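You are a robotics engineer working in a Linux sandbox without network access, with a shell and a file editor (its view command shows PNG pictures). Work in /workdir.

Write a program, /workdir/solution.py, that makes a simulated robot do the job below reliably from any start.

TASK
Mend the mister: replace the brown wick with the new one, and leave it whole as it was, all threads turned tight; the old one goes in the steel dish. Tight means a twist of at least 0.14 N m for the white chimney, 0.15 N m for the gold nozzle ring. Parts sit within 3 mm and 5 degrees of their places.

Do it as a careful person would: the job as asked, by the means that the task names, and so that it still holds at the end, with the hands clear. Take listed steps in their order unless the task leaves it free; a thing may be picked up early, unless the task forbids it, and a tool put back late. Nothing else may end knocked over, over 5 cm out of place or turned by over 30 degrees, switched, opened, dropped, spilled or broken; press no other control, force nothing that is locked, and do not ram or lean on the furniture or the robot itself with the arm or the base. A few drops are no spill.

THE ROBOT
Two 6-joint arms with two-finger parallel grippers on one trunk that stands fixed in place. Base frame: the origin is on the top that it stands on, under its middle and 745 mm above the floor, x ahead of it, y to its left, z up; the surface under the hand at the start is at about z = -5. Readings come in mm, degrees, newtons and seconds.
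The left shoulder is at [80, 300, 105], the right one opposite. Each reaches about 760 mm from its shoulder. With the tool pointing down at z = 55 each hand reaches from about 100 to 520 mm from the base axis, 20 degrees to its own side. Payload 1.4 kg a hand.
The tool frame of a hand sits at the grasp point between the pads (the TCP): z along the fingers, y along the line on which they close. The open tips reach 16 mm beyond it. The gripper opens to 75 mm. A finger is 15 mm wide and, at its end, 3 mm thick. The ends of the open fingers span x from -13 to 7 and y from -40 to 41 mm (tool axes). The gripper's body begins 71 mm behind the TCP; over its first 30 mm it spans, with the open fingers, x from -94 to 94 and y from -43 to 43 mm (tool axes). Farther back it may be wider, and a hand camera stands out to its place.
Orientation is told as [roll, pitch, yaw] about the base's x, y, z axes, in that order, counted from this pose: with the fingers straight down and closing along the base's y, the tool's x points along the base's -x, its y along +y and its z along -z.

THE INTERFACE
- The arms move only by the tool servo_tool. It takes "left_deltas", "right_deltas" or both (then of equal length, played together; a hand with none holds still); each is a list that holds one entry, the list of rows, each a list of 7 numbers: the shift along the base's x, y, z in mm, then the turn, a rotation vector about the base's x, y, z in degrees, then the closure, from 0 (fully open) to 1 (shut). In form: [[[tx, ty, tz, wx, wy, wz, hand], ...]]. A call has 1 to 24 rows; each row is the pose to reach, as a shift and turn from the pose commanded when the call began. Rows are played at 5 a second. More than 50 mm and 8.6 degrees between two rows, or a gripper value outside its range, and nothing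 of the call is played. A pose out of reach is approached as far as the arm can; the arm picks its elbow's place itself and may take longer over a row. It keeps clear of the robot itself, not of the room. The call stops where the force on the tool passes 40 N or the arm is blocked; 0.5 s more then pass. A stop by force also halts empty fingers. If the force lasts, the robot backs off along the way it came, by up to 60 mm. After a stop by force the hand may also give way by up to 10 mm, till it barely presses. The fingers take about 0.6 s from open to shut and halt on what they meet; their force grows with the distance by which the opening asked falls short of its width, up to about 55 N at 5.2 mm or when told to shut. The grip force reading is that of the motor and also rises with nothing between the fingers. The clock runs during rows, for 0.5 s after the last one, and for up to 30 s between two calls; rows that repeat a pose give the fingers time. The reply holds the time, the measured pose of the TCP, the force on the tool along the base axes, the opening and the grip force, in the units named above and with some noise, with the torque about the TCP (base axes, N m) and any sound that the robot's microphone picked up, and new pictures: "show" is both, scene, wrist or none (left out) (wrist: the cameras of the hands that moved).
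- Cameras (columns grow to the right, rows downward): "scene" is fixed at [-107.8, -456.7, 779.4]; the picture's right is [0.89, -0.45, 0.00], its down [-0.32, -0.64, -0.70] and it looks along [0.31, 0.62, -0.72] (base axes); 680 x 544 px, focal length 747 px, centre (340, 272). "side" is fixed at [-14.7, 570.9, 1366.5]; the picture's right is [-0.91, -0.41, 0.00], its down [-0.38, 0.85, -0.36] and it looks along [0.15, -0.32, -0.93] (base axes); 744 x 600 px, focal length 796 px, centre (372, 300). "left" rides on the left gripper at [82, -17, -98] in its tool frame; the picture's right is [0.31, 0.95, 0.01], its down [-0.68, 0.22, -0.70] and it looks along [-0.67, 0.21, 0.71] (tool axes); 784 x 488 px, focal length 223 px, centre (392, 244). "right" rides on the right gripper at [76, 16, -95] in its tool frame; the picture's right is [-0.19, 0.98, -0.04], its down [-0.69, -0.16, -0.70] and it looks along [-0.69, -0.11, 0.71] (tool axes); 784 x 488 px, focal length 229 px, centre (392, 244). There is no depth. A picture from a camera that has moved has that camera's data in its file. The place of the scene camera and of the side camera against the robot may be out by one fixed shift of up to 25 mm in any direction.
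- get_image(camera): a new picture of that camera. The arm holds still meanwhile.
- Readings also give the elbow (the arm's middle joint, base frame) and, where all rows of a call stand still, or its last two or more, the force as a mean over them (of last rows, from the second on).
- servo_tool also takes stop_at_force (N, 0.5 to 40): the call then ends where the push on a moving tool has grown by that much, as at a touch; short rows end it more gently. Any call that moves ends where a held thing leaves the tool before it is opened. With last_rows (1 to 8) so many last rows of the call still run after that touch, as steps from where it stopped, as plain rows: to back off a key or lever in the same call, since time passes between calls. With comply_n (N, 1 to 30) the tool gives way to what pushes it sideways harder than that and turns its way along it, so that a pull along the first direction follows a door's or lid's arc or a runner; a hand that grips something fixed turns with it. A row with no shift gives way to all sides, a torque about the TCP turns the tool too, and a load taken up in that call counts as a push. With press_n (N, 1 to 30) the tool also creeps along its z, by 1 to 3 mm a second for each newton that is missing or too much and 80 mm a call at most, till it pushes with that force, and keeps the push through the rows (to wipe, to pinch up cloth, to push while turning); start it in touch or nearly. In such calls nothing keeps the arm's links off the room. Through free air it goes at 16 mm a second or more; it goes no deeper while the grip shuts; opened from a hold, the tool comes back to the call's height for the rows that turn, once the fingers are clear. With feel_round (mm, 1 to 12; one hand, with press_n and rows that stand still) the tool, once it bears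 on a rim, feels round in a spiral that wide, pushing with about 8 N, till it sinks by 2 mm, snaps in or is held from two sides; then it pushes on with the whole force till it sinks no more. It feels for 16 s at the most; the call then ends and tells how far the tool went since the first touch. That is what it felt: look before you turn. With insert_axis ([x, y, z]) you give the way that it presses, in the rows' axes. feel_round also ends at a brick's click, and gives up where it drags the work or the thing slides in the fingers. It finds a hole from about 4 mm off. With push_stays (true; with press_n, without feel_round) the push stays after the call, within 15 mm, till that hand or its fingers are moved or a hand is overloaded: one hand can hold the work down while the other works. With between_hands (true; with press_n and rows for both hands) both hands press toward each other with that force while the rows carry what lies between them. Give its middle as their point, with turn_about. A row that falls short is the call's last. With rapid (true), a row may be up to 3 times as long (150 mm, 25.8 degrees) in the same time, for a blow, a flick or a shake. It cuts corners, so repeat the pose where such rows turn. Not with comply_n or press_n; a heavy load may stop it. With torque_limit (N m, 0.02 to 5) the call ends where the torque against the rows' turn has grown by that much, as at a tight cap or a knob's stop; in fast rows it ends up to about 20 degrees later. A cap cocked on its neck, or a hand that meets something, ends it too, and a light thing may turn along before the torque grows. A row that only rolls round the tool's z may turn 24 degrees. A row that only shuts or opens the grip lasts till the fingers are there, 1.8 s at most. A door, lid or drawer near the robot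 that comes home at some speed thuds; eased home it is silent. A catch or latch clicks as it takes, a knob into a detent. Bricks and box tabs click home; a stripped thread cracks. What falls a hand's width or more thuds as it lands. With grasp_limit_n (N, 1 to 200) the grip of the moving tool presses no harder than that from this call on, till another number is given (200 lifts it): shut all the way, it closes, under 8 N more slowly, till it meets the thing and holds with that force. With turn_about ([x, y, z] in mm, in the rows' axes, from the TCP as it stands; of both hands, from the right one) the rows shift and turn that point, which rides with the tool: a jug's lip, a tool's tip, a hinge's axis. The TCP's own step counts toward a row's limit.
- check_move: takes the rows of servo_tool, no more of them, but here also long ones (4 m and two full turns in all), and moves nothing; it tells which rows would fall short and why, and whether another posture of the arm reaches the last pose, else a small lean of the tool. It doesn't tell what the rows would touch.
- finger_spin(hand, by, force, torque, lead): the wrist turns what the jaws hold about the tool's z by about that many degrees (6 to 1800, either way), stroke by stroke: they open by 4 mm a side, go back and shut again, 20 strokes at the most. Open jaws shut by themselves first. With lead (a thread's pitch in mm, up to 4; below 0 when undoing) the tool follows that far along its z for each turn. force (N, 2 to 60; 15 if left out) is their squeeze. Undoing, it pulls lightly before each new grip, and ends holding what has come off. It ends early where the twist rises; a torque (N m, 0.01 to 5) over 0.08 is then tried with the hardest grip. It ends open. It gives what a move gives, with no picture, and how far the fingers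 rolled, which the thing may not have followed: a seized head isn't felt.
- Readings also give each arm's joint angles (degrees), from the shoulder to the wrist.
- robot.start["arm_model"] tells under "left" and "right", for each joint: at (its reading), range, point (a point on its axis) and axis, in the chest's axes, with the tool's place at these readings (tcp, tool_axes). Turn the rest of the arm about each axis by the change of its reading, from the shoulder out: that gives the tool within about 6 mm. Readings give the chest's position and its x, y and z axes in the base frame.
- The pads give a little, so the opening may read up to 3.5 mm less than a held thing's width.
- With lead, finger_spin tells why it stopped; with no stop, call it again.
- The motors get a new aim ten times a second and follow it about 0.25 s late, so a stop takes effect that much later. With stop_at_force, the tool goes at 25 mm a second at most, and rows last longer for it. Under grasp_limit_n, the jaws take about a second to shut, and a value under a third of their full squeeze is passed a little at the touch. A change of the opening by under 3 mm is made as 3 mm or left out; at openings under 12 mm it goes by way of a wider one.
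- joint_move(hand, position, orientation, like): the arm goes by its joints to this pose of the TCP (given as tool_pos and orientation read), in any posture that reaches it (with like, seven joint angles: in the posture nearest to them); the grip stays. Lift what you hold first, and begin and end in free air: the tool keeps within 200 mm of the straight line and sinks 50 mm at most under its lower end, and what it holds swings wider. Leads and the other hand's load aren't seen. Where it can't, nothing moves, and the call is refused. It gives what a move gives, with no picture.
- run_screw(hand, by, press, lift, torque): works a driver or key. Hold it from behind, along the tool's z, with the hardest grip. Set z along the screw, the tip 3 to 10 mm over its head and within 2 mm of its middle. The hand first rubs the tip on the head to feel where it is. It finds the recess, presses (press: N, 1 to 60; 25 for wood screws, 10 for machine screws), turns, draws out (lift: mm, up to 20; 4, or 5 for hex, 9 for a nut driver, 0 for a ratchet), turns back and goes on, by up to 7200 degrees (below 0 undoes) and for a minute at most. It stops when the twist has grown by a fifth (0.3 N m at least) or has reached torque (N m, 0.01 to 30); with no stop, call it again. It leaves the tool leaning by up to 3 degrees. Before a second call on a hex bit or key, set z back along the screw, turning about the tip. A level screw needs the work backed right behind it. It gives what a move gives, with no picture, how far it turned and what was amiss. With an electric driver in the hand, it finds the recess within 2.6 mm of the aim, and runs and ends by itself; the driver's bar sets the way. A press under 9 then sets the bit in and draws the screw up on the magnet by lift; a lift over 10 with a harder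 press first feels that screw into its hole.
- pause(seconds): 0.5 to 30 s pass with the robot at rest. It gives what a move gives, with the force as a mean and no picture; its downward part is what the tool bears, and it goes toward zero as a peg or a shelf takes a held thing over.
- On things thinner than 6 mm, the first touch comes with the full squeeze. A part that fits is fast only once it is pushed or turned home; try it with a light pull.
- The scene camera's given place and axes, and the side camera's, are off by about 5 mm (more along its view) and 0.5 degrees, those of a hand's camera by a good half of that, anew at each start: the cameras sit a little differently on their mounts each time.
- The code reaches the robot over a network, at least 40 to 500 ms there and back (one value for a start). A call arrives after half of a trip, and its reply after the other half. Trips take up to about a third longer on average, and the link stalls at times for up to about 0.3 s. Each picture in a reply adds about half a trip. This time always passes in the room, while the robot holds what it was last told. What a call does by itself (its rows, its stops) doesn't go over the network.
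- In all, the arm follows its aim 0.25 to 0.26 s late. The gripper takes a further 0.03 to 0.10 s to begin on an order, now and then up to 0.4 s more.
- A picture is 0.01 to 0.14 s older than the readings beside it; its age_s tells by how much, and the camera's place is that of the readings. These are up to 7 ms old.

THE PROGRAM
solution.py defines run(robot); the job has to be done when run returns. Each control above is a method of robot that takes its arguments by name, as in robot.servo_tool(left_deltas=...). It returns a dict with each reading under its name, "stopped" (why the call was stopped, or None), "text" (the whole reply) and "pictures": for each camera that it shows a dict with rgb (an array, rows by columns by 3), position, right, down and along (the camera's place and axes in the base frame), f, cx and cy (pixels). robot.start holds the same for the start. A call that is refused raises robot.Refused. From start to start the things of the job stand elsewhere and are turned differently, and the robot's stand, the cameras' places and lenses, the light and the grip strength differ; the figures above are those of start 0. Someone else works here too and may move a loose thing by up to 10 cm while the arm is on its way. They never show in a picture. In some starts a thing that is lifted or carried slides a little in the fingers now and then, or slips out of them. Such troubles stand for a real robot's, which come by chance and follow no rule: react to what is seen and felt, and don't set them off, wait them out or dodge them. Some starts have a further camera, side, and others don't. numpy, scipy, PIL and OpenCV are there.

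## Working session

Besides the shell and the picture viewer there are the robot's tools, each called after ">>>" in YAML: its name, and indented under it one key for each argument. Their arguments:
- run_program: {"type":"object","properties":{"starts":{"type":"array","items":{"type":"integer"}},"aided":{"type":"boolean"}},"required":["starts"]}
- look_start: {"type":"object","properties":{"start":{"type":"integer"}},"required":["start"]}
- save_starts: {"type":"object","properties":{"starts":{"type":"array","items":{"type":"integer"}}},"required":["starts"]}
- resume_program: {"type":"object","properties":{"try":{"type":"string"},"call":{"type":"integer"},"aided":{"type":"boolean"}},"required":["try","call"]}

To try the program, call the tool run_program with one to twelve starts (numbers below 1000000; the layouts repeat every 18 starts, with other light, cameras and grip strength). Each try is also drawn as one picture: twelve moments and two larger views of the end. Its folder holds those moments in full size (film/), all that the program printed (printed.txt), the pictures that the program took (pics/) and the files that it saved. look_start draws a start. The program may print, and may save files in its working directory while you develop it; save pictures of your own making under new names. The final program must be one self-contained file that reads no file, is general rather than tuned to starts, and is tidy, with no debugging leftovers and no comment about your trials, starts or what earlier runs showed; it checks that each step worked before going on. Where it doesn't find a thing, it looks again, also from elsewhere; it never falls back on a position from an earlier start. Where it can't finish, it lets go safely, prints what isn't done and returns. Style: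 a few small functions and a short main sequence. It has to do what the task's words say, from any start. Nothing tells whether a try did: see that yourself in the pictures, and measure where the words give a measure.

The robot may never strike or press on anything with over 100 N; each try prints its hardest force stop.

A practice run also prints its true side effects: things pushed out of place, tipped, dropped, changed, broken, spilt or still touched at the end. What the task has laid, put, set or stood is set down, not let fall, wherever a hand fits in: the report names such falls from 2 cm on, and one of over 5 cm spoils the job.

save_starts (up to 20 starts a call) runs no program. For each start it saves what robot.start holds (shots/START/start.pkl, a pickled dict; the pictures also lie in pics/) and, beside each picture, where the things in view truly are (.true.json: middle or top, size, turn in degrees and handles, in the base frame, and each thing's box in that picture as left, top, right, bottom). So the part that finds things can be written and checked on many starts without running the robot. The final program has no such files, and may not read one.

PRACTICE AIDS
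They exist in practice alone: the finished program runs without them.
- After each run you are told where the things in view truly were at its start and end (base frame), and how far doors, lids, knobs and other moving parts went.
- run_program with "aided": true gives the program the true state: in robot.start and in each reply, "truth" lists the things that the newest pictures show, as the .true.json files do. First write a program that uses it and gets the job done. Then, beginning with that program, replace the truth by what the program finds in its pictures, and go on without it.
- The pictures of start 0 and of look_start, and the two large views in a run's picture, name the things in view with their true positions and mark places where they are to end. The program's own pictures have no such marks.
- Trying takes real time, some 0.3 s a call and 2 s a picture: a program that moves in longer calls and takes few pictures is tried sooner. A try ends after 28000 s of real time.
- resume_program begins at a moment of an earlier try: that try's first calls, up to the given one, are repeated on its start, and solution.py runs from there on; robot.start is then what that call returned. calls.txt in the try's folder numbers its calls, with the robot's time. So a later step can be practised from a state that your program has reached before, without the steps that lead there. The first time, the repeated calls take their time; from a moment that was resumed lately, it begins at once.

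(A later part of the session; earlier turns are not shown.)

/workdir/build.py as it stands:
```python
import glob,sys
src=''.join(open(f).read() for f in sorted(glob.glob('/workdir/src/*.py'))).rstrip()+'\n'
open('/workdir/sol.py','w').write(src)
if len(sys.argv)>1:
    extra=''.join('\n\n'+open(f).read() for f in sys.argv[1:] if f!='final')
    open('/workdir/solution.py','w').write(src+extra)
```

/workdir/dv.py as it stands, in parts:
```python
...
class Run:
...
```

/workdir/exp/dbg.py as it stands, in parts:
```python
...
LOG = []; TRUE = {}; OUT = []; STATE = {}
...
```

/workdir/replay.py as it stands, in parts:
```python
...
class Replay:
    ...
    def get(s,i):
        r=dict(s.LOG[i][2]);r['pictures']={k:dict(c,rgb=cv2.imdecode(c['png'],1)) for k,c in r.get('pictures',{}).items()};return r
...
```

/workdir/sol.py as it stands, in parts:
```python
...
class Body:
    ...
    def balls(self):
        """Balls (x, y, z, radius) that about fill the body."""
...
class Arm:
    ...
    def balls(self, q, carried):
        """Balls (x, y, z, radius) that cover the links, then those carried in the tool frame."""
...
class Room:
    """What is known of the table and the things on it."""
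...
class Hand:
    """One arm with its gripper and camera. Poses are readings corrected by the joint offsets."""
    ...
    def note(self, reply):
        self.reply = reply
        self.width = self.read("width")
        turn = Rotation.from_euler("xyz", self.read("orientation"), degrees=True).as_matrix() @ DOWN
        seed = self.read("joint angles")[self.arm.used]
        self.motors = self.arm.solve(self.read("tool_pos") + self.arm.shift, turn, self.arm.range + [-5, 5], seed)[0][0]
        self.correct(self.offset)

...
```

```bash
cd /workdir && python3 - <<'E'
from dv import *
r=Run('032_start75')
for i in (26,27,29,30,32,33,34,42):
    n,k,a=r.LOG[i]
    t=a['text']
    print(i,n,t[:600] if n=='check_move' else t[:200])
    print()
E
cat src/f_find.py
```

```text
26 check_move every row is in reach

27 servo_tool clock: 63.8
left_tool_pos: [149.4, -142.9, 184.5]
left_orientation: [-14.1, -6.7, 30.9]
left_ft_force: [-0.7, 0.9, 1.1]
left_ft_torque: [0.0, 0.02, -0.06]
left_width: 75.0
left_finger_force: 0.0
left_

29 check_move left hand would fall short: row 15 (row 15: the arm would meet the other arm; short by 3.0 mm and 0.0 degrees; no clear posture reaches the last pose from here; it does with the tool turned by [-6.0, 12.0, -6.0] degrees about the base axes)

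30 servo_tool clock: 69.1
left_tool_pos: [138.8, -199.3, 197.1]
left_orientation: [-54.9, -17.8, -59.5]
left_ft_force: [0.5, -0.6, 1.4]
left_ft_torque: [0.08, -0.02, 0.03]
left_width: 75.0
left_finger_force: 0.1
le

32 check_move left hand would fall short: row 1, 2, 3, 4, 5, 6, 7, 8, 9, 10, 11, 12, 13, 14, 15, 16, 17, 18, 19, 20, 21, 22 (row 1: the arm would meet the other arm; short by 6.0 mm and 2.0 degrees; another posture of the arm reaches the last pose)

33 servo_tool clock: 94.2
left_tool_pos: [137.2, -198.4, 209.7]
left_orientation: [-55.2, -15.9, -56.8]
left_ft_force: [1.6, -4.2, 1.2]
left_ft_torque: [-0.06, 0.04, 0.01]
left_width: 75.0
left_finger_force: 0.0
le

34 check_move left hand would fall short: row 1, 2, 3, 4, 5, 6, 7, 8, 9, 10, 11, 12, 13, 14, 15, 16, 17, 18, 19, 20, 21, 22 (row 1: the arm would meet the other arm; short by 22.0 mm and 6.0 degrees; no clear posture reaches the last pose from here; it does with the tool turned by [-15.0, -1.0, -1.0] degrees about the base axes)

42 check_move every row is in reach

# ---------------------------------------------------------------- finding things on the table

# The leaflet's larger drawings: place on its face (across, up), radius, darkness, warmth.
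DRAWINGS = np.array([[-149, 195, 42, 1, -1], [-50, 175, 30, 0.35, -0.3], [51, 177, 30, 0.35, -0.3],
                     [152, 172, 26, 0.35, -0.3], [-157, 32, 24, 0.35, -0.3], [-154, 80, 26, 0.8, 1.5],
                     [-55, 52, 22, 0.3, 0.5], [47, 84, 38, 0.8, 1.5], [47, 32, 30, 1, -1], [149, 68, 45, 0.8, 1.5]])


def leaflet_scores(view, places, yaw):
    """How well the print shows in a picture with the leaflet at each place."""
    spots = grid(np.linspace(-190, 190, 13), np.linspace(18, 265, 9))
    ink = np.clip((DRAWINGS[:, 2] - cdist(spots, DRAWINGS[:, :2])) / 24 + 0.5, 0, 1) @ DRAWINGS[:, 3:]
    turn = rot(UP * yaw)
    face = np.c_[spots[:, 0], 0.45 * spots[:, 1] - 96, 0.89 * spots[:, 1]] @ turn.T
    facing = unit(view.eye - places - face.mean(0)) @ turn @ [0, -0.89, 0.45] > 0.15
    colour, seen = view.read(view.colours, view.project(places[facing, None] + face))
    weight = seen[..., None] / np.maximum(seen.sum(1), 1)[:, None, None]
    a, b = (x - (x * weight).sum(1, keepdims=True) for x in (colour, ink))
    ab, aa, bb = ((x * y * weight).sum((1, 2)) for x, y in ((a, b), (a, a), (b, b)))
    scores = np.zeros(len(places))
    scores[facing] = ab / np.sqrt((aa + 0.02) * (bb + 0.05)) * np.sqrt(seen.mean(1))
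    return scores


def find_leaflet(views, table, near=None):
    """The leaflet's foot centre and yaw, with a score from 0 up."""
    def best(places, yaws):
        places = np.c_[places, np.full(len(places), table)]
        scores = np.array([np.linalg.norm([np.maximum(leaflet_scores(v, places, yaw), 0) ** 1.5 for v in views], axis=0)
                           for yaw in yaws])
        i, j = np.unravel_index(scores.argmax(), scores.shape)
        return scores[i, j] ** (2 / 3), places[j], yaws[i]

    place, yaw = near or best(grid(np.arange(-500, 800, 24), np.arange(-700, 700, 24)), np.arange(0, 360, 10))[1:]
    return best(place[:2] + grid(*[np.arange(-48, 49, 6)] * 2), yaw + np.arange(-12, 13, 3))


def warm_spots(view, z, radius):
    """Places on level z that are warmer in colour than their surroundings, the clearest first."""
    top = view.overhead(z)
    warmth, seen = top.tone[..., 0] - top.tone[..., 2], np.float32(top.hidden == 0)
    far = np.linalg.norm(grid(*[np.arange(-40, 41) * CELL] * 2), axis=1).reshape(81, 81) / radius
    means = []
    for zone in (far < 0.8, (far > 1.5) & (far < 2)):
        total, share = (cv2.filter2D(x, -1, np.float32(zone / zone.sum())) for x in (warmth * seen, seen))
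        means.append((total / np.maximum(share, 0.01), share))
    score = (means[0][0] - means[1][0]) * np.minimum(1.5 * means[0][1], 1) * (means[1][1] > 0.2)
    v, u = np.nonzero((score == cv2.dilate(score, np.ones((25, 25)))) & (score > 0.12))
    return sorted(zip(score[v, u], top.ground(np.c_[u, v], z)), key=lambda spot: -spot[0])


def edgy_spots(view, z):
    """Places on level z where edges crowd, each with its score."""
    top = view.overhead(z)
    score = cv2.GaussianBlur(length(top.edge_map(0.8)) * (top.hidden == 0), (0, 0), 3.5)
    v, u = np.nonzero((score == cv2.dilate(score, np.ones((17, 17)))) & (score > 0.3))
    return list(zip(score[v, u], top.ground(np.c_[u, v], z)))


def find_dish(view, table):
    """The rounded rectangle that fits best on the level of the dish's rim: (score, dish)."""
    top = view.overhead(table + DISH_RIM - 2)
    field = np.float32(top.edge_map(1.2) * (top.hidden == 0)[..., None])
    cells = grid(*[np.arange(-36, 37) * CELL] * 2, [0])[:, [1, 0, 2]] * [1, -1, 1]
    found = []
    for size, yaw in product(grid((138, 150, 162), (102, 117)), range(0, 180, 9)):
        gap = Dish(0 * UP, yaw, size).beyond(cells).reshape(73, 73) / CELL
        gy, gx = np.gradient(gap)
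        rim = np.exp(-gap ** 2)
        kernel = np.dstack([gx * gx - gy * gy, 2 * gx * gy]) * rim[..., None]
        score = sum(cv2.filter2D(field[..., i], -1, np.float32(kernel[..., i] / rim.sum())) for i in (0, 1))
        _, peak, _, where = cv2.minMaxLoc(score)
        agree = (cv2.getRectSubPix(field[..., 0], (73, 73), where) * kernel[..., 0]
                 + cv2.getRectSubPix(field[..., 1], (73, 73), where) * kernel[..., 1])
        side = ((bearing(cells @ rot(UP * yaw) / [*size, 1]) + 405) // 90 % 4).astype(int)
        weakest = (np.bincount(side, agree.ravel()) / np.bincount(side, rim.ravel())).min()
        found.append((0.6 * peak + 0.4 * weakest, Dish(top.ground(where, table + DISH_RIM - 2), yaw, size)))
    return max(found, key=lambda f: f[0])


def in_front(view, hand, name):
    """The bodies that may hide a thing."""
    things = hand.room.things
    return [body for key, body in things.items() if key != name and STAND not in body.shapes
            and rod_distance(body.middle, view.eye, things[name].middle) < 130] + ([hand.load] if hand.held else [])


def fit_thing(view, hand, name, radius=0, unsure_top=False):
    """Update the place of a thing from a picture, if it shows there; returns how far it moved."""
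    thing = hand.room.things[name]
    guess, others = thing, in_front(view, hand, name)
    if unsure_top:
        guess, others = thing.rest, others + [thing.part.shifted(2 * UP)]
    upright = abs(thing.axis[2]) > 0.999
    slack = (5, 5, 2 if upright and name != "stand" else 5)
    share, body = locate(view, guess, slack, 1.0 if upright else 4.0, others, radius=radius)
    if share > FOUND:
        height = thing.shapes[-1].foot if upright else thing.shapes[-1].top
        hand.room.things[name] = settled(thing.placed(height, body.at(height), thing.axis if upright else body.axis))
        return length(body.at(height) - thing.at(height))


# ---------------------------------------------------------------- exploring the table

def hide_robot(view, hand, own=True):
    """Mark the robot as hidden in a picture, which is that hand's own or a fixed camera's."""
    for each in (hand, hand.other):
        view.hide_balls(each.balls(each.q[None])[0, :8 if own and each is hand else None])
        view.hide(each.arm.base + FOOT_PLATE * grid([-1, 1], [-1, 1], [0, 1]))
        view.hide_balls([[*(each.arm.base + 55 * UP), 50]])
    view.hide_balls([[0, 0, 15, 62], *np.c_[np.linspace(*TRUNK[1][:2], 20), np.full(20, 29)]])
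    return view


def without_known(view, room, skip=()):
    """A copy of a picture in which the things found so far are hidden."""
    view = copy(view)
    view.hidden = view.hidden.copy()
    if room.leaflet:
        view.hide(room.leaflet[0] + LEAFLET @ room.leaflet[1].T, 8)
    for name, body in room.things.items():
        if name not in skip:
            circle = body.scale * heading(np.arange(0, 360, 30)) @ swing(UP, body.axis).T
            view.hide(np.vstack([body.at(z) + (r + 4) * circle for shape in body.shapes for r, z in shape.drums.T]))
    return view


def look_round(hand, views, targets=None, distance=360):
    """Yields the pictures at hand, then, one by one, new ones of the targets or of the table all round."""
    yield list(views)
    used, ways = [], np.sign(-hand.arm.base[1]) * np.array([0, 70, -70, 140, -140, 35, -35, 180, 105, -105])
    for target in hand.arm.base / 2 + [120, 0, 0] + 330 * heading(ways) if targets is None else targets:
        views.append(hide_robot(hand.look_at(target, 120, distance, used), hand))
        yield views[-1:]


def search(name, batches, propose, confirm):
    """Try the places that the pictures suggest for a thing, taking more pictures till one is confirmed."""
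    spots, tried = [], []
    for batch in batches:
        spots += sum(map(propose, batch), [])
        for _ in range(2):
            spots = [spot for spot in spots if all(length(spot[1] - place) > 50 for place in tried[-4:])]
            if spots:
                scores, places = (np.array(x) for x in zip(*spots))
                tried.append(places[((cdist(places, places) < 60) @ scores ** 3 + scores ** 3).argmax()])
                if confirm(tried[-1]):
                    return
    raise Failed(f"the {name} was not found")


def mister_spots(view):
    fits = [locate(view, Body(STACK, spot * [1, 1, 0] - 5 * UP, UP, scale), (10, 10, 8), 0.7, radius=20)
            for _, spot in warm_spots(view, 75, 52)[:3] for scale in (1.03, 1.11)]
    return [(share, body.origin) for share, body in fits if share > 0.5]


def fit_offsets(hand, looks, known, doubt):
    """Joint offsets, and the mister's place and scale, that agree best with looks at it from several postures."""
    motors = np.array([motor for motor, _ in looks])
    rays = np.array([(body.middle - hand.camera) / body.scale for _, body in looks])
    axes = np.array([body.axis for _, body in looks])

    def misfit(x):
        p, turn = hand.arm.chain(motors + x[:6])[:2]
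        middles = p + np.einsum("nij,nj->ni", turn, hand.camera + x[9] * rays)
        leans = np.degrees(np.einsum("nij,nj->ni", turn, axes)[:, :2])
        middle = replace(known, origin=x[6:9], scale=x[9]).middle
        return np.r_[(middles - middle).ravel(), 1.3 * leans.ravel(), x[:6] / 2.5,
                     (x[6:] - [*known.origin, known.scale]) / doubt]

    x = least_squares(misfit, np.r_[hand.offset, known.origin, known.scale], loss="soft_l1", f_scale=2).x
    return x[:6], replace(known, origin=x[6:9], scale=x[9]), np.abs(misfit(x)[:3 * len(looks)]).max()


def calibrate(hand, doubt):
    """Learn a hand's joint offsets from looks at the mister. Returns the pictures, or None if it is not there."""
    things, looks, views, used = hand.room.things, [], [], []
    known = things["mister"]
    for attempt in range(12):
        view = hand.look_at(things["mister"].middle, 70, 180 if looks else 280, used, ["mister"])
        slack = 12 if len(looks) < 2 else 5
        for radius in (20, 130):
            share, body = locate(view, things["mister"], (slack,) * 3, slack / 3, radius=radius)
            if share > FOUND:
                break
        else:
            if attempt > 1 and not looks:
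                return None
            continue
        views.append(hide_robot(view, hand))
        looks.append((hand.motors, hand.in_tool(body)))
        offset, mister, misfit = fit_offsets(hand, looks, known, doubt)
        if misfit > 8 or length(mister.origin - known.origin) > 70:
            looks, known = looks[-1:], replace(known, origin=np.r_[body.origin[:2], known.origin[2]])
            offset, mister, misfit = fit_offsets(hand, looks, known, doubt)
        hand.correct(offset)
        things["mister"], hand.room.floor = mister, min(hand.room.floor, 100)
        if len(looks) == 6:
            return views


def place_leaflet(room, views, near=None):
    score, foot, yaw = find_leaflet(views, room.table, near)
    if score > 0.52:
        room.leaflet = foot, rot(UP * yaw)
    return score > 0.52


def meet_mister(hand, views, place):
    room = hand.room
    room.things["mister"] = Body(STACK, np.r_[place[:2], room.table], UP, 1.07)
    room.air.add(place, 170)
    looks = calibrate(hand, (25, 25, 4, 0.06))
    if not looks:
        del room.things["mister"]
        return False
    room.table = room.things["mister"].origin[2]
    room.cover(room.things["mister"].origin, 100, 170)
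    foot, axes = room.leaflet
    looks.append(hide_robot(hand.look_at(foot + axes @ [0, -30, 130], 170, 380, []), hand))
    for view in looks:
        hand.place_camera(view)
    place_leaflet(room, looks, (foot, bearing(axes[:, 0])))
    room.cover(room.leaflet[0] + LEAFLET @ room.leaflet[1].T, -10, 0)
    views += looks
    return True


def plate_spots(view, room):
    return [spot for spot in warm_spots(without_known(view, room, ["stand"]), room.table + 10, 42) if spot[0] > 0.17]


def meet_stand(hand, place):
    """The stand is confirmed by its wooden plate and by the wick on it, seen in one place from two sides."""
    room, things, used, seen = hand.room, hand.room.things, [], []
    stand = Body((STAND, WICK), place, UP, things["mister"].scale)
    things["stand"] = stand.placed(STAND.foot, np.r_[place[:2], room.table])
    for attempt in range(6):
        view = hide_robot(hand.look_at(things["stand"].at(45), 50, 190, used, ["stand"]), hand)
        plates = [spot for _, spot in plate_spots(view, room) if length(spot - place) < 150]
        if attempt and not plates and not seen:
            break
        for plate in plates[:1]:
            things["stand"] = stand.placed(STAND.foot, np.r_[plate[:2], room.table])
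            if fit_thing(view, hand, "stand", 30) is not None:
                if any(length(things["stand"].origin - old) < 9 for old in seen):
                    room.cover(plate, 60, 110)
                    return True
                seen.append(things["stand"].origin)
    del things["stand"]
    return False


def dish_spots(view, room):
    score, dish = find_dish(without_known(view, room), room.table)
    return [(score, dish.centre)] if score > 0.25 else []


def fit_dish(view, hand, place):
    """Update the dish from a picture that shows its whole rim near a place, or most of it just there."""
    room = hand.room
    view = without_known(hide_robot(view, hand), room)
    if hand.held:
        view.hide_balls(hand.load.balls())
    score, dish = find_dish(view, room.table)
    if score < 0.28 or length(dish.centre - place) > (160 if score > 0.48 else 30):
        return False
    room.dish = dish
    room.cover(dish.centre, 90, 120)
    return True


def meet_dish(hand, place, looks=2):
    used = []
    return any(fit_dish(hand.look_at(place, 80 + 20 * i, 260 + 30 * i, used), hand, place) for i in range(looks))


def explore(robot, hands):
    """Find the leaflet, the mister, the stand and the dish; returns the hand nearest to the mister."""
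    room, pictures = hands[0].room, robot.start["pictures"]
    views = [hide_robot(View(pictures[name]), hands[0], False) for name in pictures if name not in ("left", "right")]
    place = max(sum(map(mister_spots, views), [(0, hands[0].p)]), key=lambda spot: spot[0])[1]
    views += [hide_robot(hand.view(pictures[hand.side]), hand) for hand in hands]
    hand = min(hands, key=lambda hand: length(hand.arm.base - place))
    hand.rise()
    if not any(place_leaflet(room, views) for _ in look_round(hand, views)):
        raise Failed("the leaflet, which the arms have to keep clear of, was not found")
    room.floor = 165
    search("mister", look_round(hand, views), lambda view: mister_spots(without_known(view, room)),
           lambda spot: meet_mister(hand, views, spot))
    search("stand", look_round(hand, views), lambda view: plate_spots(view, room), lambda spot: meet_stand(hand, spot))
    search("dish", look_round(hand, views), lambda view: dish_spots(view, room), lambda spot: meet_dish(hand, spot))
    room.floor = room.table
    return hand


# ---------------------------------------------------------------- finding things again

def resting_poses(room, shape, place):
    """The ways in which a loose part may rest at a place: flat or askew, on the table or on the mister."""
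    mister = room.things["mister"]
    near = length((place - mister.origin)[:2]) < 80 + shape.radius
    levels = np.arange(room.table + 3, min(mister.top[2], 90) if near else room.table + 4, 24 * mister.scale)
    for lean in shape.rests + (24, 47, 70):
        for way in range(0, 360, 360 if lean in (0, 180) else 30 if lean < (30 if shape.radius < 5 else 90) else 15):
            part = Body((shape,), place, UP, mister.scale).pointed(leaning(lean, way))
            for level in levels:
                yield part.shifted((level - part.lowest) * UP)


def settled(part):
    """The part set to a lean at which it rests on the table, if it is near one."""
    lean = angle(UP, part.axis)
    rest = min(part.shapes[-1].rests, key=lambda rest: abs(rest - lean))
    return part.pointed(leaning(rest, bearing(part.axis))) if abs(rest - lean) < 7 else part


def wrong_way_round(view, head):
    """Whether the light disc on the mist head's top is missing there, or shows at its foot."""
    facing = head.axis @ unit(view.eye - head.middle)
    disc = (head.top if facing > 0 else head.foot) + 5 * heading(np.arange(0, 360, 45)) @ swing(UP, head.axis).T
    bulk = head.balls()[0, :3] + 8 * unit(square(1))
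    tones = [view.read(view.tone, view.project(points))[0].mean(1) for points in (disc, bulk)]
    return abs(facing) > 0.25 and (np.median(tones[0]) - np.percentile(tones[1], 25) > 0.25) != (facing > 0)


def fit_loose(view, room, guess):
    """Fit a loose part near a guess: (score, part), the score 0 if it cannot be the part."""
    others = [body for body in room.things.values()
              if STAND not in body.shapes and length(body.middle - guess.middle) < 200]
    share, part = locate(view, guess, [4 + guess.shapes[0].radius / 10] * 3, 5, others)
    in_sight = view.read(view.hidden, view.project(view.outline(part, others)[0]))[1].sum()
    likely = (share > 0.62 and in_sight > 0.6 * len(view.outline(part)[0]) and view.off_colour(part) < 1
              and room.distance(part.middle, room.things) > -8
              and not (HEAD in part.shapes and wrong_way_round(view, part)))
    return likely * (share - 0.08 * (settled(part) is part)), part


def loose_fits(view, room, shape, place, n):
    """Up to n fits of a loose part within some centimetres of a place."""
    shifts = 2.5 * square(16)
    gaps = room.distance(np.r_[place[:2], room.table + 10] + shifts, ["mister", "stand"])
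    shifts = shifts[gaps > shape.radius / 4 - 8]
    poses = resting_poses(room, shape, place) if len(shifts) else []
    guesses = likeliest([slide(view, pose, shifts, [room.things["mister"]]) for pose in poses], n)
    return [fit for fit in (fit_loose(view, room, guess) for guess in guesses) if fit[0]]


def meet_part(hand, shape, place):
    """A loose part is confirmed by its outline, seen in one pose from two sides."""
    room, used, seen = hand.room, [], []
    for attempt in range(4):
        view = hide_robot(hand.look_at(place, 45, 130 + shape.radius, used), hand)
        again = [(score + before, part) for before, old in seen for score, part in [fit_loose(view, room, old)]
                 if score + before > 1.5 and length(part.middle - old.middle) < 11 and angle(part.axis, old.axis) < 12]
        if again:
            room.things[shape.name] = settled(likeliest(again, 1)[0])
            return True
        seen += loose_fits(view, room, shape, place, 8)
        if seen:
            place = likeliest(seen, 1)[0].middle
        elif attempt:
            break
    return False


def find_loose(hand, shape, place):
    """Search for a part round a place: on the table, and on what stands there."""
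    room, place = hand.room, np.r_[place[:2], hand.room.table]
    targets = place + np.vstack([0 * UP, 0 * UP, 170 * heading(np.arange(0, 720, 144)), 0 * UP])

    def propose(view):
        spots = edgy_spots(without_known(view, room, ["stand"]), room.table + 8)
        spots += [(0.6, room.things["mister"].origin + 55 * heading(way)) for way in (45, 135, 225, 315)]
        spots = [(score * np.exp(-length(spot - place) / 400), spot)
                 for score, spot in spots if room.top.depth(spot) > -80]
        return [(score, part.middle)
                for spot in likeliest(spots, 9) for score, part in loose_fits(view, room, shape, spot, 3)]

    room.floor = room.table + shape.top - shape.foot + 10
    try:
        search(shape.name, look_round(hand, [], targets, 270), propose, lambda spot: meet_part(hand, shape, spot))
    finally:
        room.floor = room.table


def find_again(hand, name):
    """Find a thing that may have been moved, looking from several sides if need be."""
    things, used = hand.room.things, []
    thing = things[name]
    if name == "stand":
        if meet_stand(hand, thing.origin):
            return
        things[name] = thing.rest
    else:
        for distance in (200, 260, 300, 260, 330)[:5 if name == "mister" else 2]:
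            view = hand.look_at(thing.middle, 60, distance, used, [name])
            if any(fit_thing(view, hand, name, radius) is not None for radius in (20, 130)):
                return
        if name == "mister":
            raise Failed("the mister is not to be seen")
        del things[name]
    find_loose(hand, thing.shapes[-1], thing.middle)
```

View /workdir/runs/032_start75/film.png

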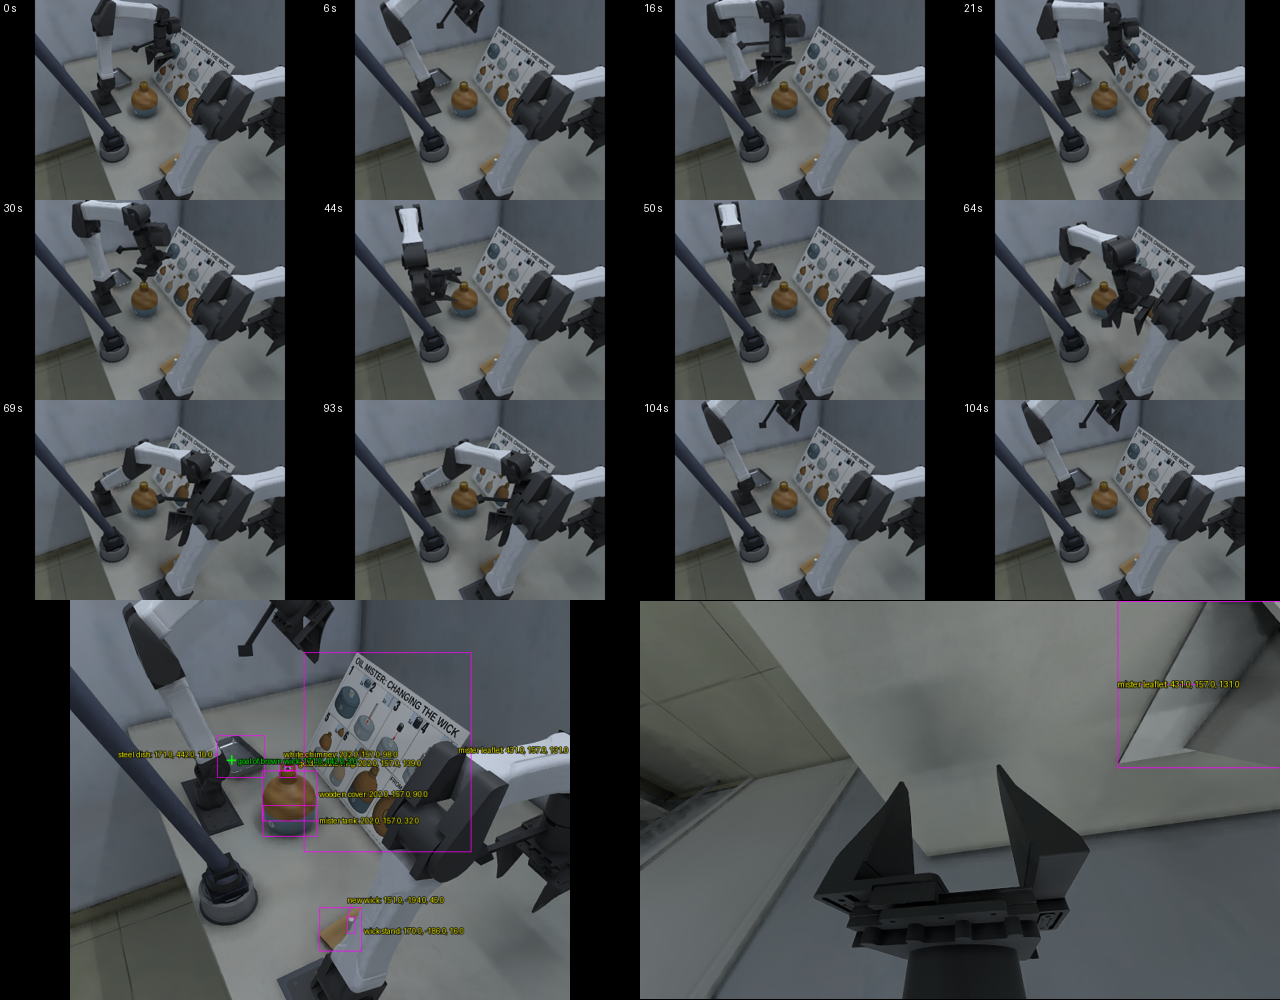

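```bash
cd /workdir && cat replay.py && python3 - <<'E'
from dv import *
import re,glob,collections,os
C=collections.Counter()
for d in sorted(glob.glob('runs/02[5-8]_*'))+sorted(glob.glob('runs/029_*'))+sorted(glob.glob('runs/03*_*')):
    if not os.path.exists(d+'/log.pkl'): continue
    r=Run(d.split('/')[1])
    for n,k,a in r.LOG:
        if isinstance(a,dict) and 'text' in a:
            for m in re.findall(r'\(row \d+: ([^;)]*)',a['text']): C[n,m]+=1
for k,v in C.most_common(): print(k,v)
E
```

```text
"""Replay a debug run's replies through sol.py up to call N (or the first differing call); returns the frames there."""
import sys,pickle,glob,inspect
import sol
from sol import *
np.set_printoptions(precision=1,suppress=True,linewidth=200)
class Halt(BaseException): pass
class Replay:
    Refused=KeyError
    def __init__(s,run,stop):
        s.LOG=pickle.load(open(glob.glob(f'/workdir/runs/{run}')[0]+'/log.pkl','rb'))[0];s.i=0;s.stop=stop;s.start=s.get(0)
    def get(s,i):
        r=dict(s.LOG[i][2]);r['pictures']={k:dict(c,rgb=cv2.imdecode(c['png'],1)) for k,c in r.get('pictures',{}).items()};return r
    def __getattr__(s,n):
        def f(**k):
            s.i+=1;a=s.LOG[s.i] if s.i<len(s.LOG) else (None,{});d=[x for x in k if 'deltas' in x]
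            same=a[0]==n and all(x in a[1] and np.shape(k[x])==np.shape(a[1][x]) and np.abs(np.array(k[x])-a[1][x]).max()<0.5 for x in d)
            if s.i>s.stop or not same:
                print('halt at',s.i,'same',same);s.call=k;s.frames={f.function:dict(f.frame.f_locals) for f in inspect.stack()};raise Halt()
            return s.get(s.i)
        return f
def replay(run,stop=1e9):
    r=Replay(run,stop);sol.RANDOM.bit_generator.state=np.random.default_rng(0).bit_generator.state
    try: sol.run(r)
    except Halt: pass
    return r
('servo_tool', "the arm would meet the robot's body") 37
('check_move', 'joint 6 at its end (1 is at the shoulder') 17
('check_move', 'joint 4 at its end (1 is at the shoulder') 15
('check_move', "the arm would meet the robot's body") 13
('check_move', 'joint 4, 6 at its end (1 is at the shoulder') 6
('servo_tool', 'the arm would meet the other arm') 6
('check_move', 'the arm would meet the other arm') 5
('servo_tool', 'joint 4 at its end (1 is at the shoulder') 2
('servo_tool', "the arm can't take that pose from this posture") 2
('check_move', 'the arm is stretched') 1
```

```bash
cd /workdir && cat src/d_arm.py && cat src/a_head.py
```

```text
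# ---------------------------------------------------------------- kinematics and clearance

LINK_BALLS = 14
TRUNK = (([0, 0, -50], [0, 0, 40], 60), ([0, 0, 70], [-175, 0, 560], 31))  # its foot and post, as rods with a radius
FOOT_PLATE = np.array([45, 108, 15])  # how far an arm's plate reaches from the middle of its base
LEAFLET = np.array([[side * 210, *edge] for side in (1, -1) for edge in ((-96, 0), (40, 268), (97, 0))])
DISH_FLOOR, DISH_RIM, DISH_CORNER = 4, 23, 18


class Arm:
    """The geometry of one arm. Joint angles come as arrays of n by 6."""

    def __init__(self, start, side):
        model, chest = start["arm_model"][side], np.array(start["chest position"])
        self.used = np.ptp(model["range"], axis=1) > 0
        self.at, self.range, self.points, self.axes = (
            np.array(model[key], float)[self.used] for key in ("at", "range", "point", "axis"))
        self.points += chest
        self.base = self.points[0] * [1, 1, 0]
        self.tcp, self.turn = chest + model["tcp"], rot(rotvec(np.transpose(model["tool_axes"])))
        self.shift = np.zeros(3)  # brings this arm's frame into line with the other's

    def chain(self, q):
        """Tool position and axes, and a point and the axis of each joint."""
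        turn, shift = np.tile(np.eye(3), (len(q), 1, 1)), np.tile(self.shift, (len(q), 1))
        points, axes = [], []
        for point, axis, by in zip(self.points, unit(self.axes), (q - self.at).T):
            points.append(turn @ point + shift)
            axes.append(turn @ axis)
            turn = turn @ rot(by[:, None] * axis)
            shift = points[-1] - turn @ point
        return turn @ self.tcp + shift, turn @ self.turn, np.stack(points, 1), np.stack(axes, 1)

    def strides(self, q, shift, turn):
        """The size of the tool's steps between joint poses, in units of a shift or a turn, whichever is more."""
        p, axes = self.chain(q)[:2]
        turns = rotvec(axes[1:] @ axes[:-1].transpose(0, 2, 1))
        return np.maximum(length(np.diff(p, axis=0)) / shift, length(turns) / turn)

    def solve(self, p, turn, limits, seed=None):
        """Joint angles for tool poses, and how far each is missed. At a joint's limit the tool leans."""
        turn = np.reshape(turn, (-1, 3, 3))
        p = np.broadcast_to(p, (len(turn), 3))
        q = np.zeros((len(p), 6)) + ((0, 20, 80, 60, 90, 0) if seed is None else seed)
        if seed is None:
            q[:, 0] = self.axes[0, 2] * bearing(p - 150 * turn[:, :, 2] - self.base)
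        for _ in range(30):
            tool, axes, points, joints = self.chain(q)
            miss = np.c_[p - tool, 0.7 * rotvec(turn @ axes.transpose(0, 2, 1))]
            slope = np.concatenate([np.radians(np.cross(joints, tool[:, None] - points)), 0.7 * joints], 2)
            for _ in range(2):
                damped = slope @ slope.transpose(0, 2, 1) + 0.005 * np.eye(6)
                step = np.linalg.solve(damped, slope @ miss[..., None])[..., 0]
                slope[(q <= limits[:, 0]) & (step < 0) | (q >= limits[:, 1]) & (step > 0)] = 0
            q = np.clip(q + step / np.maximum(np.abs(step).max(1, keepdims=True) / 25, 1), *limits.T)
            if np.abs(step).max() < 0.005:
                break
        return q, length(miss * [1, 1, 1, 1.4, 1.4, 1.4])

    def balls(self, q, carried):
        """Balls (x, y, z, radius) that cover the links, then those carried in the tool frame."""
        p, turn, points, axes = self.chain(q)
        shoulder, elbow, wrist = points[:, 1], points[:, 2], points[:, 3]
        hump = elbow + 60 * np.cross(unit(wrist - elbow), axes[:, 2]) + 0.15 * (wrist - elbow)
        centres = [a + (b - a) * t for a, b in ((shoulder, elbow), (hump, wrist)) for t in np.linspace(0, 1, 6)]
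        centres += [points[:, 4] + axes[:, 4] * out for out in (-35, 15)]
        links = np.concatenate([np.stack(centres, 1), np.full((len(q), LINK_BALLS, 1), 42)], 2)
        carried = np.tile(carried, (len(q), 1, 1))
        carried[..., :3] = carried[..., :3] @ turn.transpose(0, 2, 1) + p[:, None]
        return np.concatenate([links, carried], 1)


def gripper_balls(width, camera, close=False):
    """Balls (x, y, z, radius) in the tool frame that cover a gripper, amply or closely, and last its camera."""
    finger = [[0, 0, 9, 7], [-5, 1, -2, 12], [-12, 4, -20, 19], [-22, 11, -48, 28]]
    body = [[-44, 0, -85, 50]]
    if close:
        finger[1:] = [*grid([-1, -12], [1], [-2], [8]), *grid([-1, -14, -27], [3], [-16], [9]),
                      *grid([-3, -22, -40], [7], [-33], [12]), *grid([-8, -33, -58], [14], [-54], [17])]
        body = grid([-68, -26], [-20, 20], [-86], [28])
    fingers = [np.add(finger, [0, width / 2, 0, 0]) * [1, side, 1, 1] for side in (1, -1)]
    return np.vstack([*fingers, body, [-44, 0, -125, 42], [25, camera[1] / 2, -120, 20], [*(camera + [6, 0, -9]), 28]])


def rod_distance(points, a, b):
    along = np.clip(((points - a) * (b - a)).sum(-1) / ((b - a) ** 2).sum(-1), 0, 1)
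    return length(points - a - along[..., None] * (b - a))


@dataclass
class Dish:
    centre: np.ndarray
    yaw: float
    size: tuple

    def beyond(self, points):
        """How far points lie outside the rim, seen from above."""
        local = (points - self.centre)[..., :2] @ rot(UP * self.yaw)[:2, :2]
        out = np.abs(local) - np.array(self.size) / 2 + DISH_CORNER
        return length(np.maximum(out, 0)) + np.minimum(out.max(-1), 0) - DISH_CORNER


class Area:
    """The convex hull of discs, seen from above."""
    WAYS = heading(np.arange(0, 360, 5))[:, :2].T

    def __init__(self):
        self.extent = np.full(72, -1e4)

    def add(self, centres, radii):
        extents = np.atleast_2d(centres)[:, :2] @ self.WAYS + np.reshape(radii, (-1, 1))
        self.extent = np.maximum(self.extent, extents.max(0))

    def depth(self, points):
        return (self.extent - points[..., :2] @ self.WAYS).min(-1)


class Room:
    """What is known of the table and the things on it."""

    def __init__(self):
        self.bases = []
        self.table = -5.0
        self.floor = 285.0  # the height that hands keep above what has not been found yet
        self.leaflet = None  # foot centre and axes
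        self.dish = None
        self.things = {}
        self.loose = set()  # parts that have dropped back on the mister
        self.top, self.air = Area(), Area()  # where there is sure to be table, and to be no wall
        self.cover(0 * UP, 30, 100)

    def add_base(self, base):
        self.bases.append(base)
        self.top.add(base, 30)
        self.air.add(base + [[0, 85, 0], [0, -85, 0]], 100)

    def cover(self, centres, top, air):
        self.top.add(centres, top)
        self.air.add(centres, air)

    def distance(self, points, skip=()):
        """A lower bound of the distance from points to the things on the table."""
        gaps = [rod_distance(points, np.array(a), np.array(b)) - r for a, b, r in TRUNK]
        gaps += [length(np.maximum(np.abs(points - base) - FOOT_PLATE, 0)) - 4 for base in self.bases]
        if self.leaflet:
            u, n, z = np.moveaxis((points - self.leaflet[0]) @ self.leaflet[1], -1, 0)
            gaps.append(np.max([np.abs(u) - 210, n - 97, z - 265, -(n + 96) * 0.89 + z * 0.45], 0) - 12)
        if self.dish:
            out = [np.abs(self.dish.beyond(points) + 4) - 4, points[..., 2] - self.table - DISH_RIM]
            gaps.append(np.hypot(*np.maximum(out, 0)))
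        for name, body in self.things.items():
            if name not in skip:
                r, z = body.local(points[..., None, :])
                for shape in body.shapes:
                    out = [r - shape.drums[0], np.maximum(z - shape.drums[1], shape.foot - z)]
                    gaps.append(body.scale * np.hypot(*np.maximum(out, 0)).min(-1))
        return np.min(gaps, 0)


"""Change the wick of the oil mister.

The mister is taken apart (ring, cover, chimney, mist head, wick), the parts are stood on the
table, the wicks are swapped and everything is put back. Each round part is found by fitting
its outline to the hand camera's picture. Lengths are in mm, angles in degrees.
"""
from contextlib import contextmanager, suppress
from copy import copy
from dataclasses import dataclass, replace
from functools import cached_property
from itertools import islice, product

import cv2
import numpy as np
from scipy.interpolate import PchipInterpolator
from scipy.optimize import least_squares
from scipy.spatial.distance import cdist
from scipy.spatial.transform import Rotation

UP = np.array([0.0, 0.0, 1.0])
DOWN = np.diag([-1.0, 1.0, -1.0])
RANDOM = np.random.default_rng(0)


class Failed(Exception):
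    """A step could not be done."""


class NoWay(Failed):
    """An arm cannot get to where it should."""


class Slipped(Exception):
    """A part has left the fingers."""


def length(v):
    return np.linalg.norm(v, axis=-1)


def unit(v):
    return v / np.maximum(length(v), 1e-9)[..., None]


def rot(vector):
    return Rotation.from_rotvec(np.asarray(vector, float), degrees=True).as_matrix()


def rotvec(matrix):
    return Rotation.from_matrix(matrix).as_rotvec(degrees=True)


def angle(a, b):
    return np.degrees(np.arctan2(np.linalg.norm(np.cross(a, b)), np.dot(a, b)))


def swing(a, b):
    """The shortest rotation that takes direction a to direction b."""
    return rot(unit(np.cross(a, b)) * angle(a, b))


def heading(degrees):
    return rot(np.multiply.outer(degrees, UP))[..., 0]


def leaning(lean, way):
    return rot(heading(way + 90) * lean) @ UP


def bearing(v):
    return np.degrees(np.arctan2(v[..., 1], v[..., 0]))


def random_turns(n, lean):
    """Rotations with any heading that lean by about that much."""
    return rot(UP * RANDOM.uniform(-180, 180, (n, 1))) @ rot(RANDOM.normal(0, lean, (n, 3)) * [1, 1, 0])


def grid(*axes):
    return np.stack(np.meshgrid(*axes, indexing="ij"), -1).reshape(-1, len(axes))


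def square(n):
    """Level steps of up to n to each side."""
    return grid(np.arange(-n, n + 1), np.arange(-n, n + 1), [0])
```

```bash
cd /workdir && python3 build.py >/dev/null; python3 - <<'E'
from replay import *
import glob,os,re
def gap(run,i):
    r=Replay(run,1e9); room=Room()
    L,R=[Hand(r,s,room) for s in ('left','right')];L.other,R.other=R,L
    a=r.get(i);L.note(a);R.note(a)
    a,b=L.balls(L.q[None])[0],R.balls(R.q[None])[0]
    d=cdist(a[:,:3],b[:,:3])-a[:,3:]-b[:,3]
    k=np.unravel_index(d.argmin(),d.shape);print(run,i,d.min().round(1),k,a[k[0]],b[k[1]])
for i in (27,30,33,35): gap('032_start75',i)
from dv import Run
for d in sorted(glob.glob('runs/02[5-9]_*'))+sorted(glob.glob('runs/03*_*')):
    if not os.path.exists(d+'/log.pkl'): continue
    r=Run(d.split('/')[1])
    o=[(i,re.findall(r'short by [^;)]*',a['text'])[0][9:]) for i,(n,k,a) in enumerate(r.LOG) if n=='servo_tool' and "robot's body" in a['text']]
    if o: print(d,o)
E
```

```text
032_start75 27 68.4 (np.int64(21), np.int64(3)) [ 180.5 -165.5  245.    28. ] [ 146.5 -299.7  248.9   42. ]
032_start75 30 34.9 (np.int64(22), np.int64(4)) [ 212.4 -187.2  257.1   50. ] [ 168.6 -299.5  296.8   42. ]
032_start75 33 34.1 (np.int64(22), np.int64(4)) [ 211.5 -184.5  268.4   50. ] [ 168.6 -299.5  296.8   42. ]
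032_start75 35 34.4 (np.int64(22), np.int64(4)) [ 211.5 -184.3  267.9   50. ] [ 168.6 -299.5  296.8   42. ]
runs/025_start44 [(348, '7.0 mm and 3.0 degrees'), (350, '11.0 mm and 4.0 degrees'), (351, '12.0 mm and 5.0 degrees'), (352, '11.0 mm and 5.0 degrees'), (353, '11.0 mm and 5.0 degrees'), (354, '12.0 mm and 5.0 degrees'), (355, '12.0 mm and 5.0 degrees'), (356, '13.0 mm and 4.0 degrees'), (357, '13.0 mm and 4.0 degrees'), (358, '12.0 mm and 4.0 degrees'), (359, '14.0 mm and 4.0 degrees'), (360, '13.0 mm and 4.0 degrees'), (361, '14.0 mm and 4.0 degrees'), (363, '15.0 mm and 1.0 degrees'), (364, '14.0 mm and 1.0 degrees'), (365, '15.0 mm and 1.0 degrees'), (366, '14.0 mm and 1.0 degrees'), (367, '15.0 mm and 1.0 degrees'), (368, '14.0 mm and 1.0 degrees'), (370, '14.0 mm and 1.0 degrees'), (371, '14.0 mm and 1.0 degrees'), (372, '14.0 mm and 1.0 degrees'), (373, '14.0 mm and 1.0 degrees'), (374, '15.0 mm and 1.0 degrees'), (375, '14.0 mm and 1.0 degrees'), (377, '14.0 mm and 1.0 degrees'), (378, '14.0 mm and 1.0 degrees'), (379, '14.0 mm and 1.0 degrees'), (380, '14.0 mm and 1.0 degrees'), (381, '15.0 mm and 1.0 degrees'), (382, '13.0 mm and 1.0 degrees')]
runs/025_start62 [(286, '12.0 mm and 0.0 degrees'), (287, '7.0 mm and 0.0 degrees'), (288, '7.0 mm and 2.0 degrees'), (289, '6.0 mm and 1.0 degrees'), (290, '6.0 mm and 1.0 degrees'), (291, '7.0 mm and 1.0 degrees')]
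```

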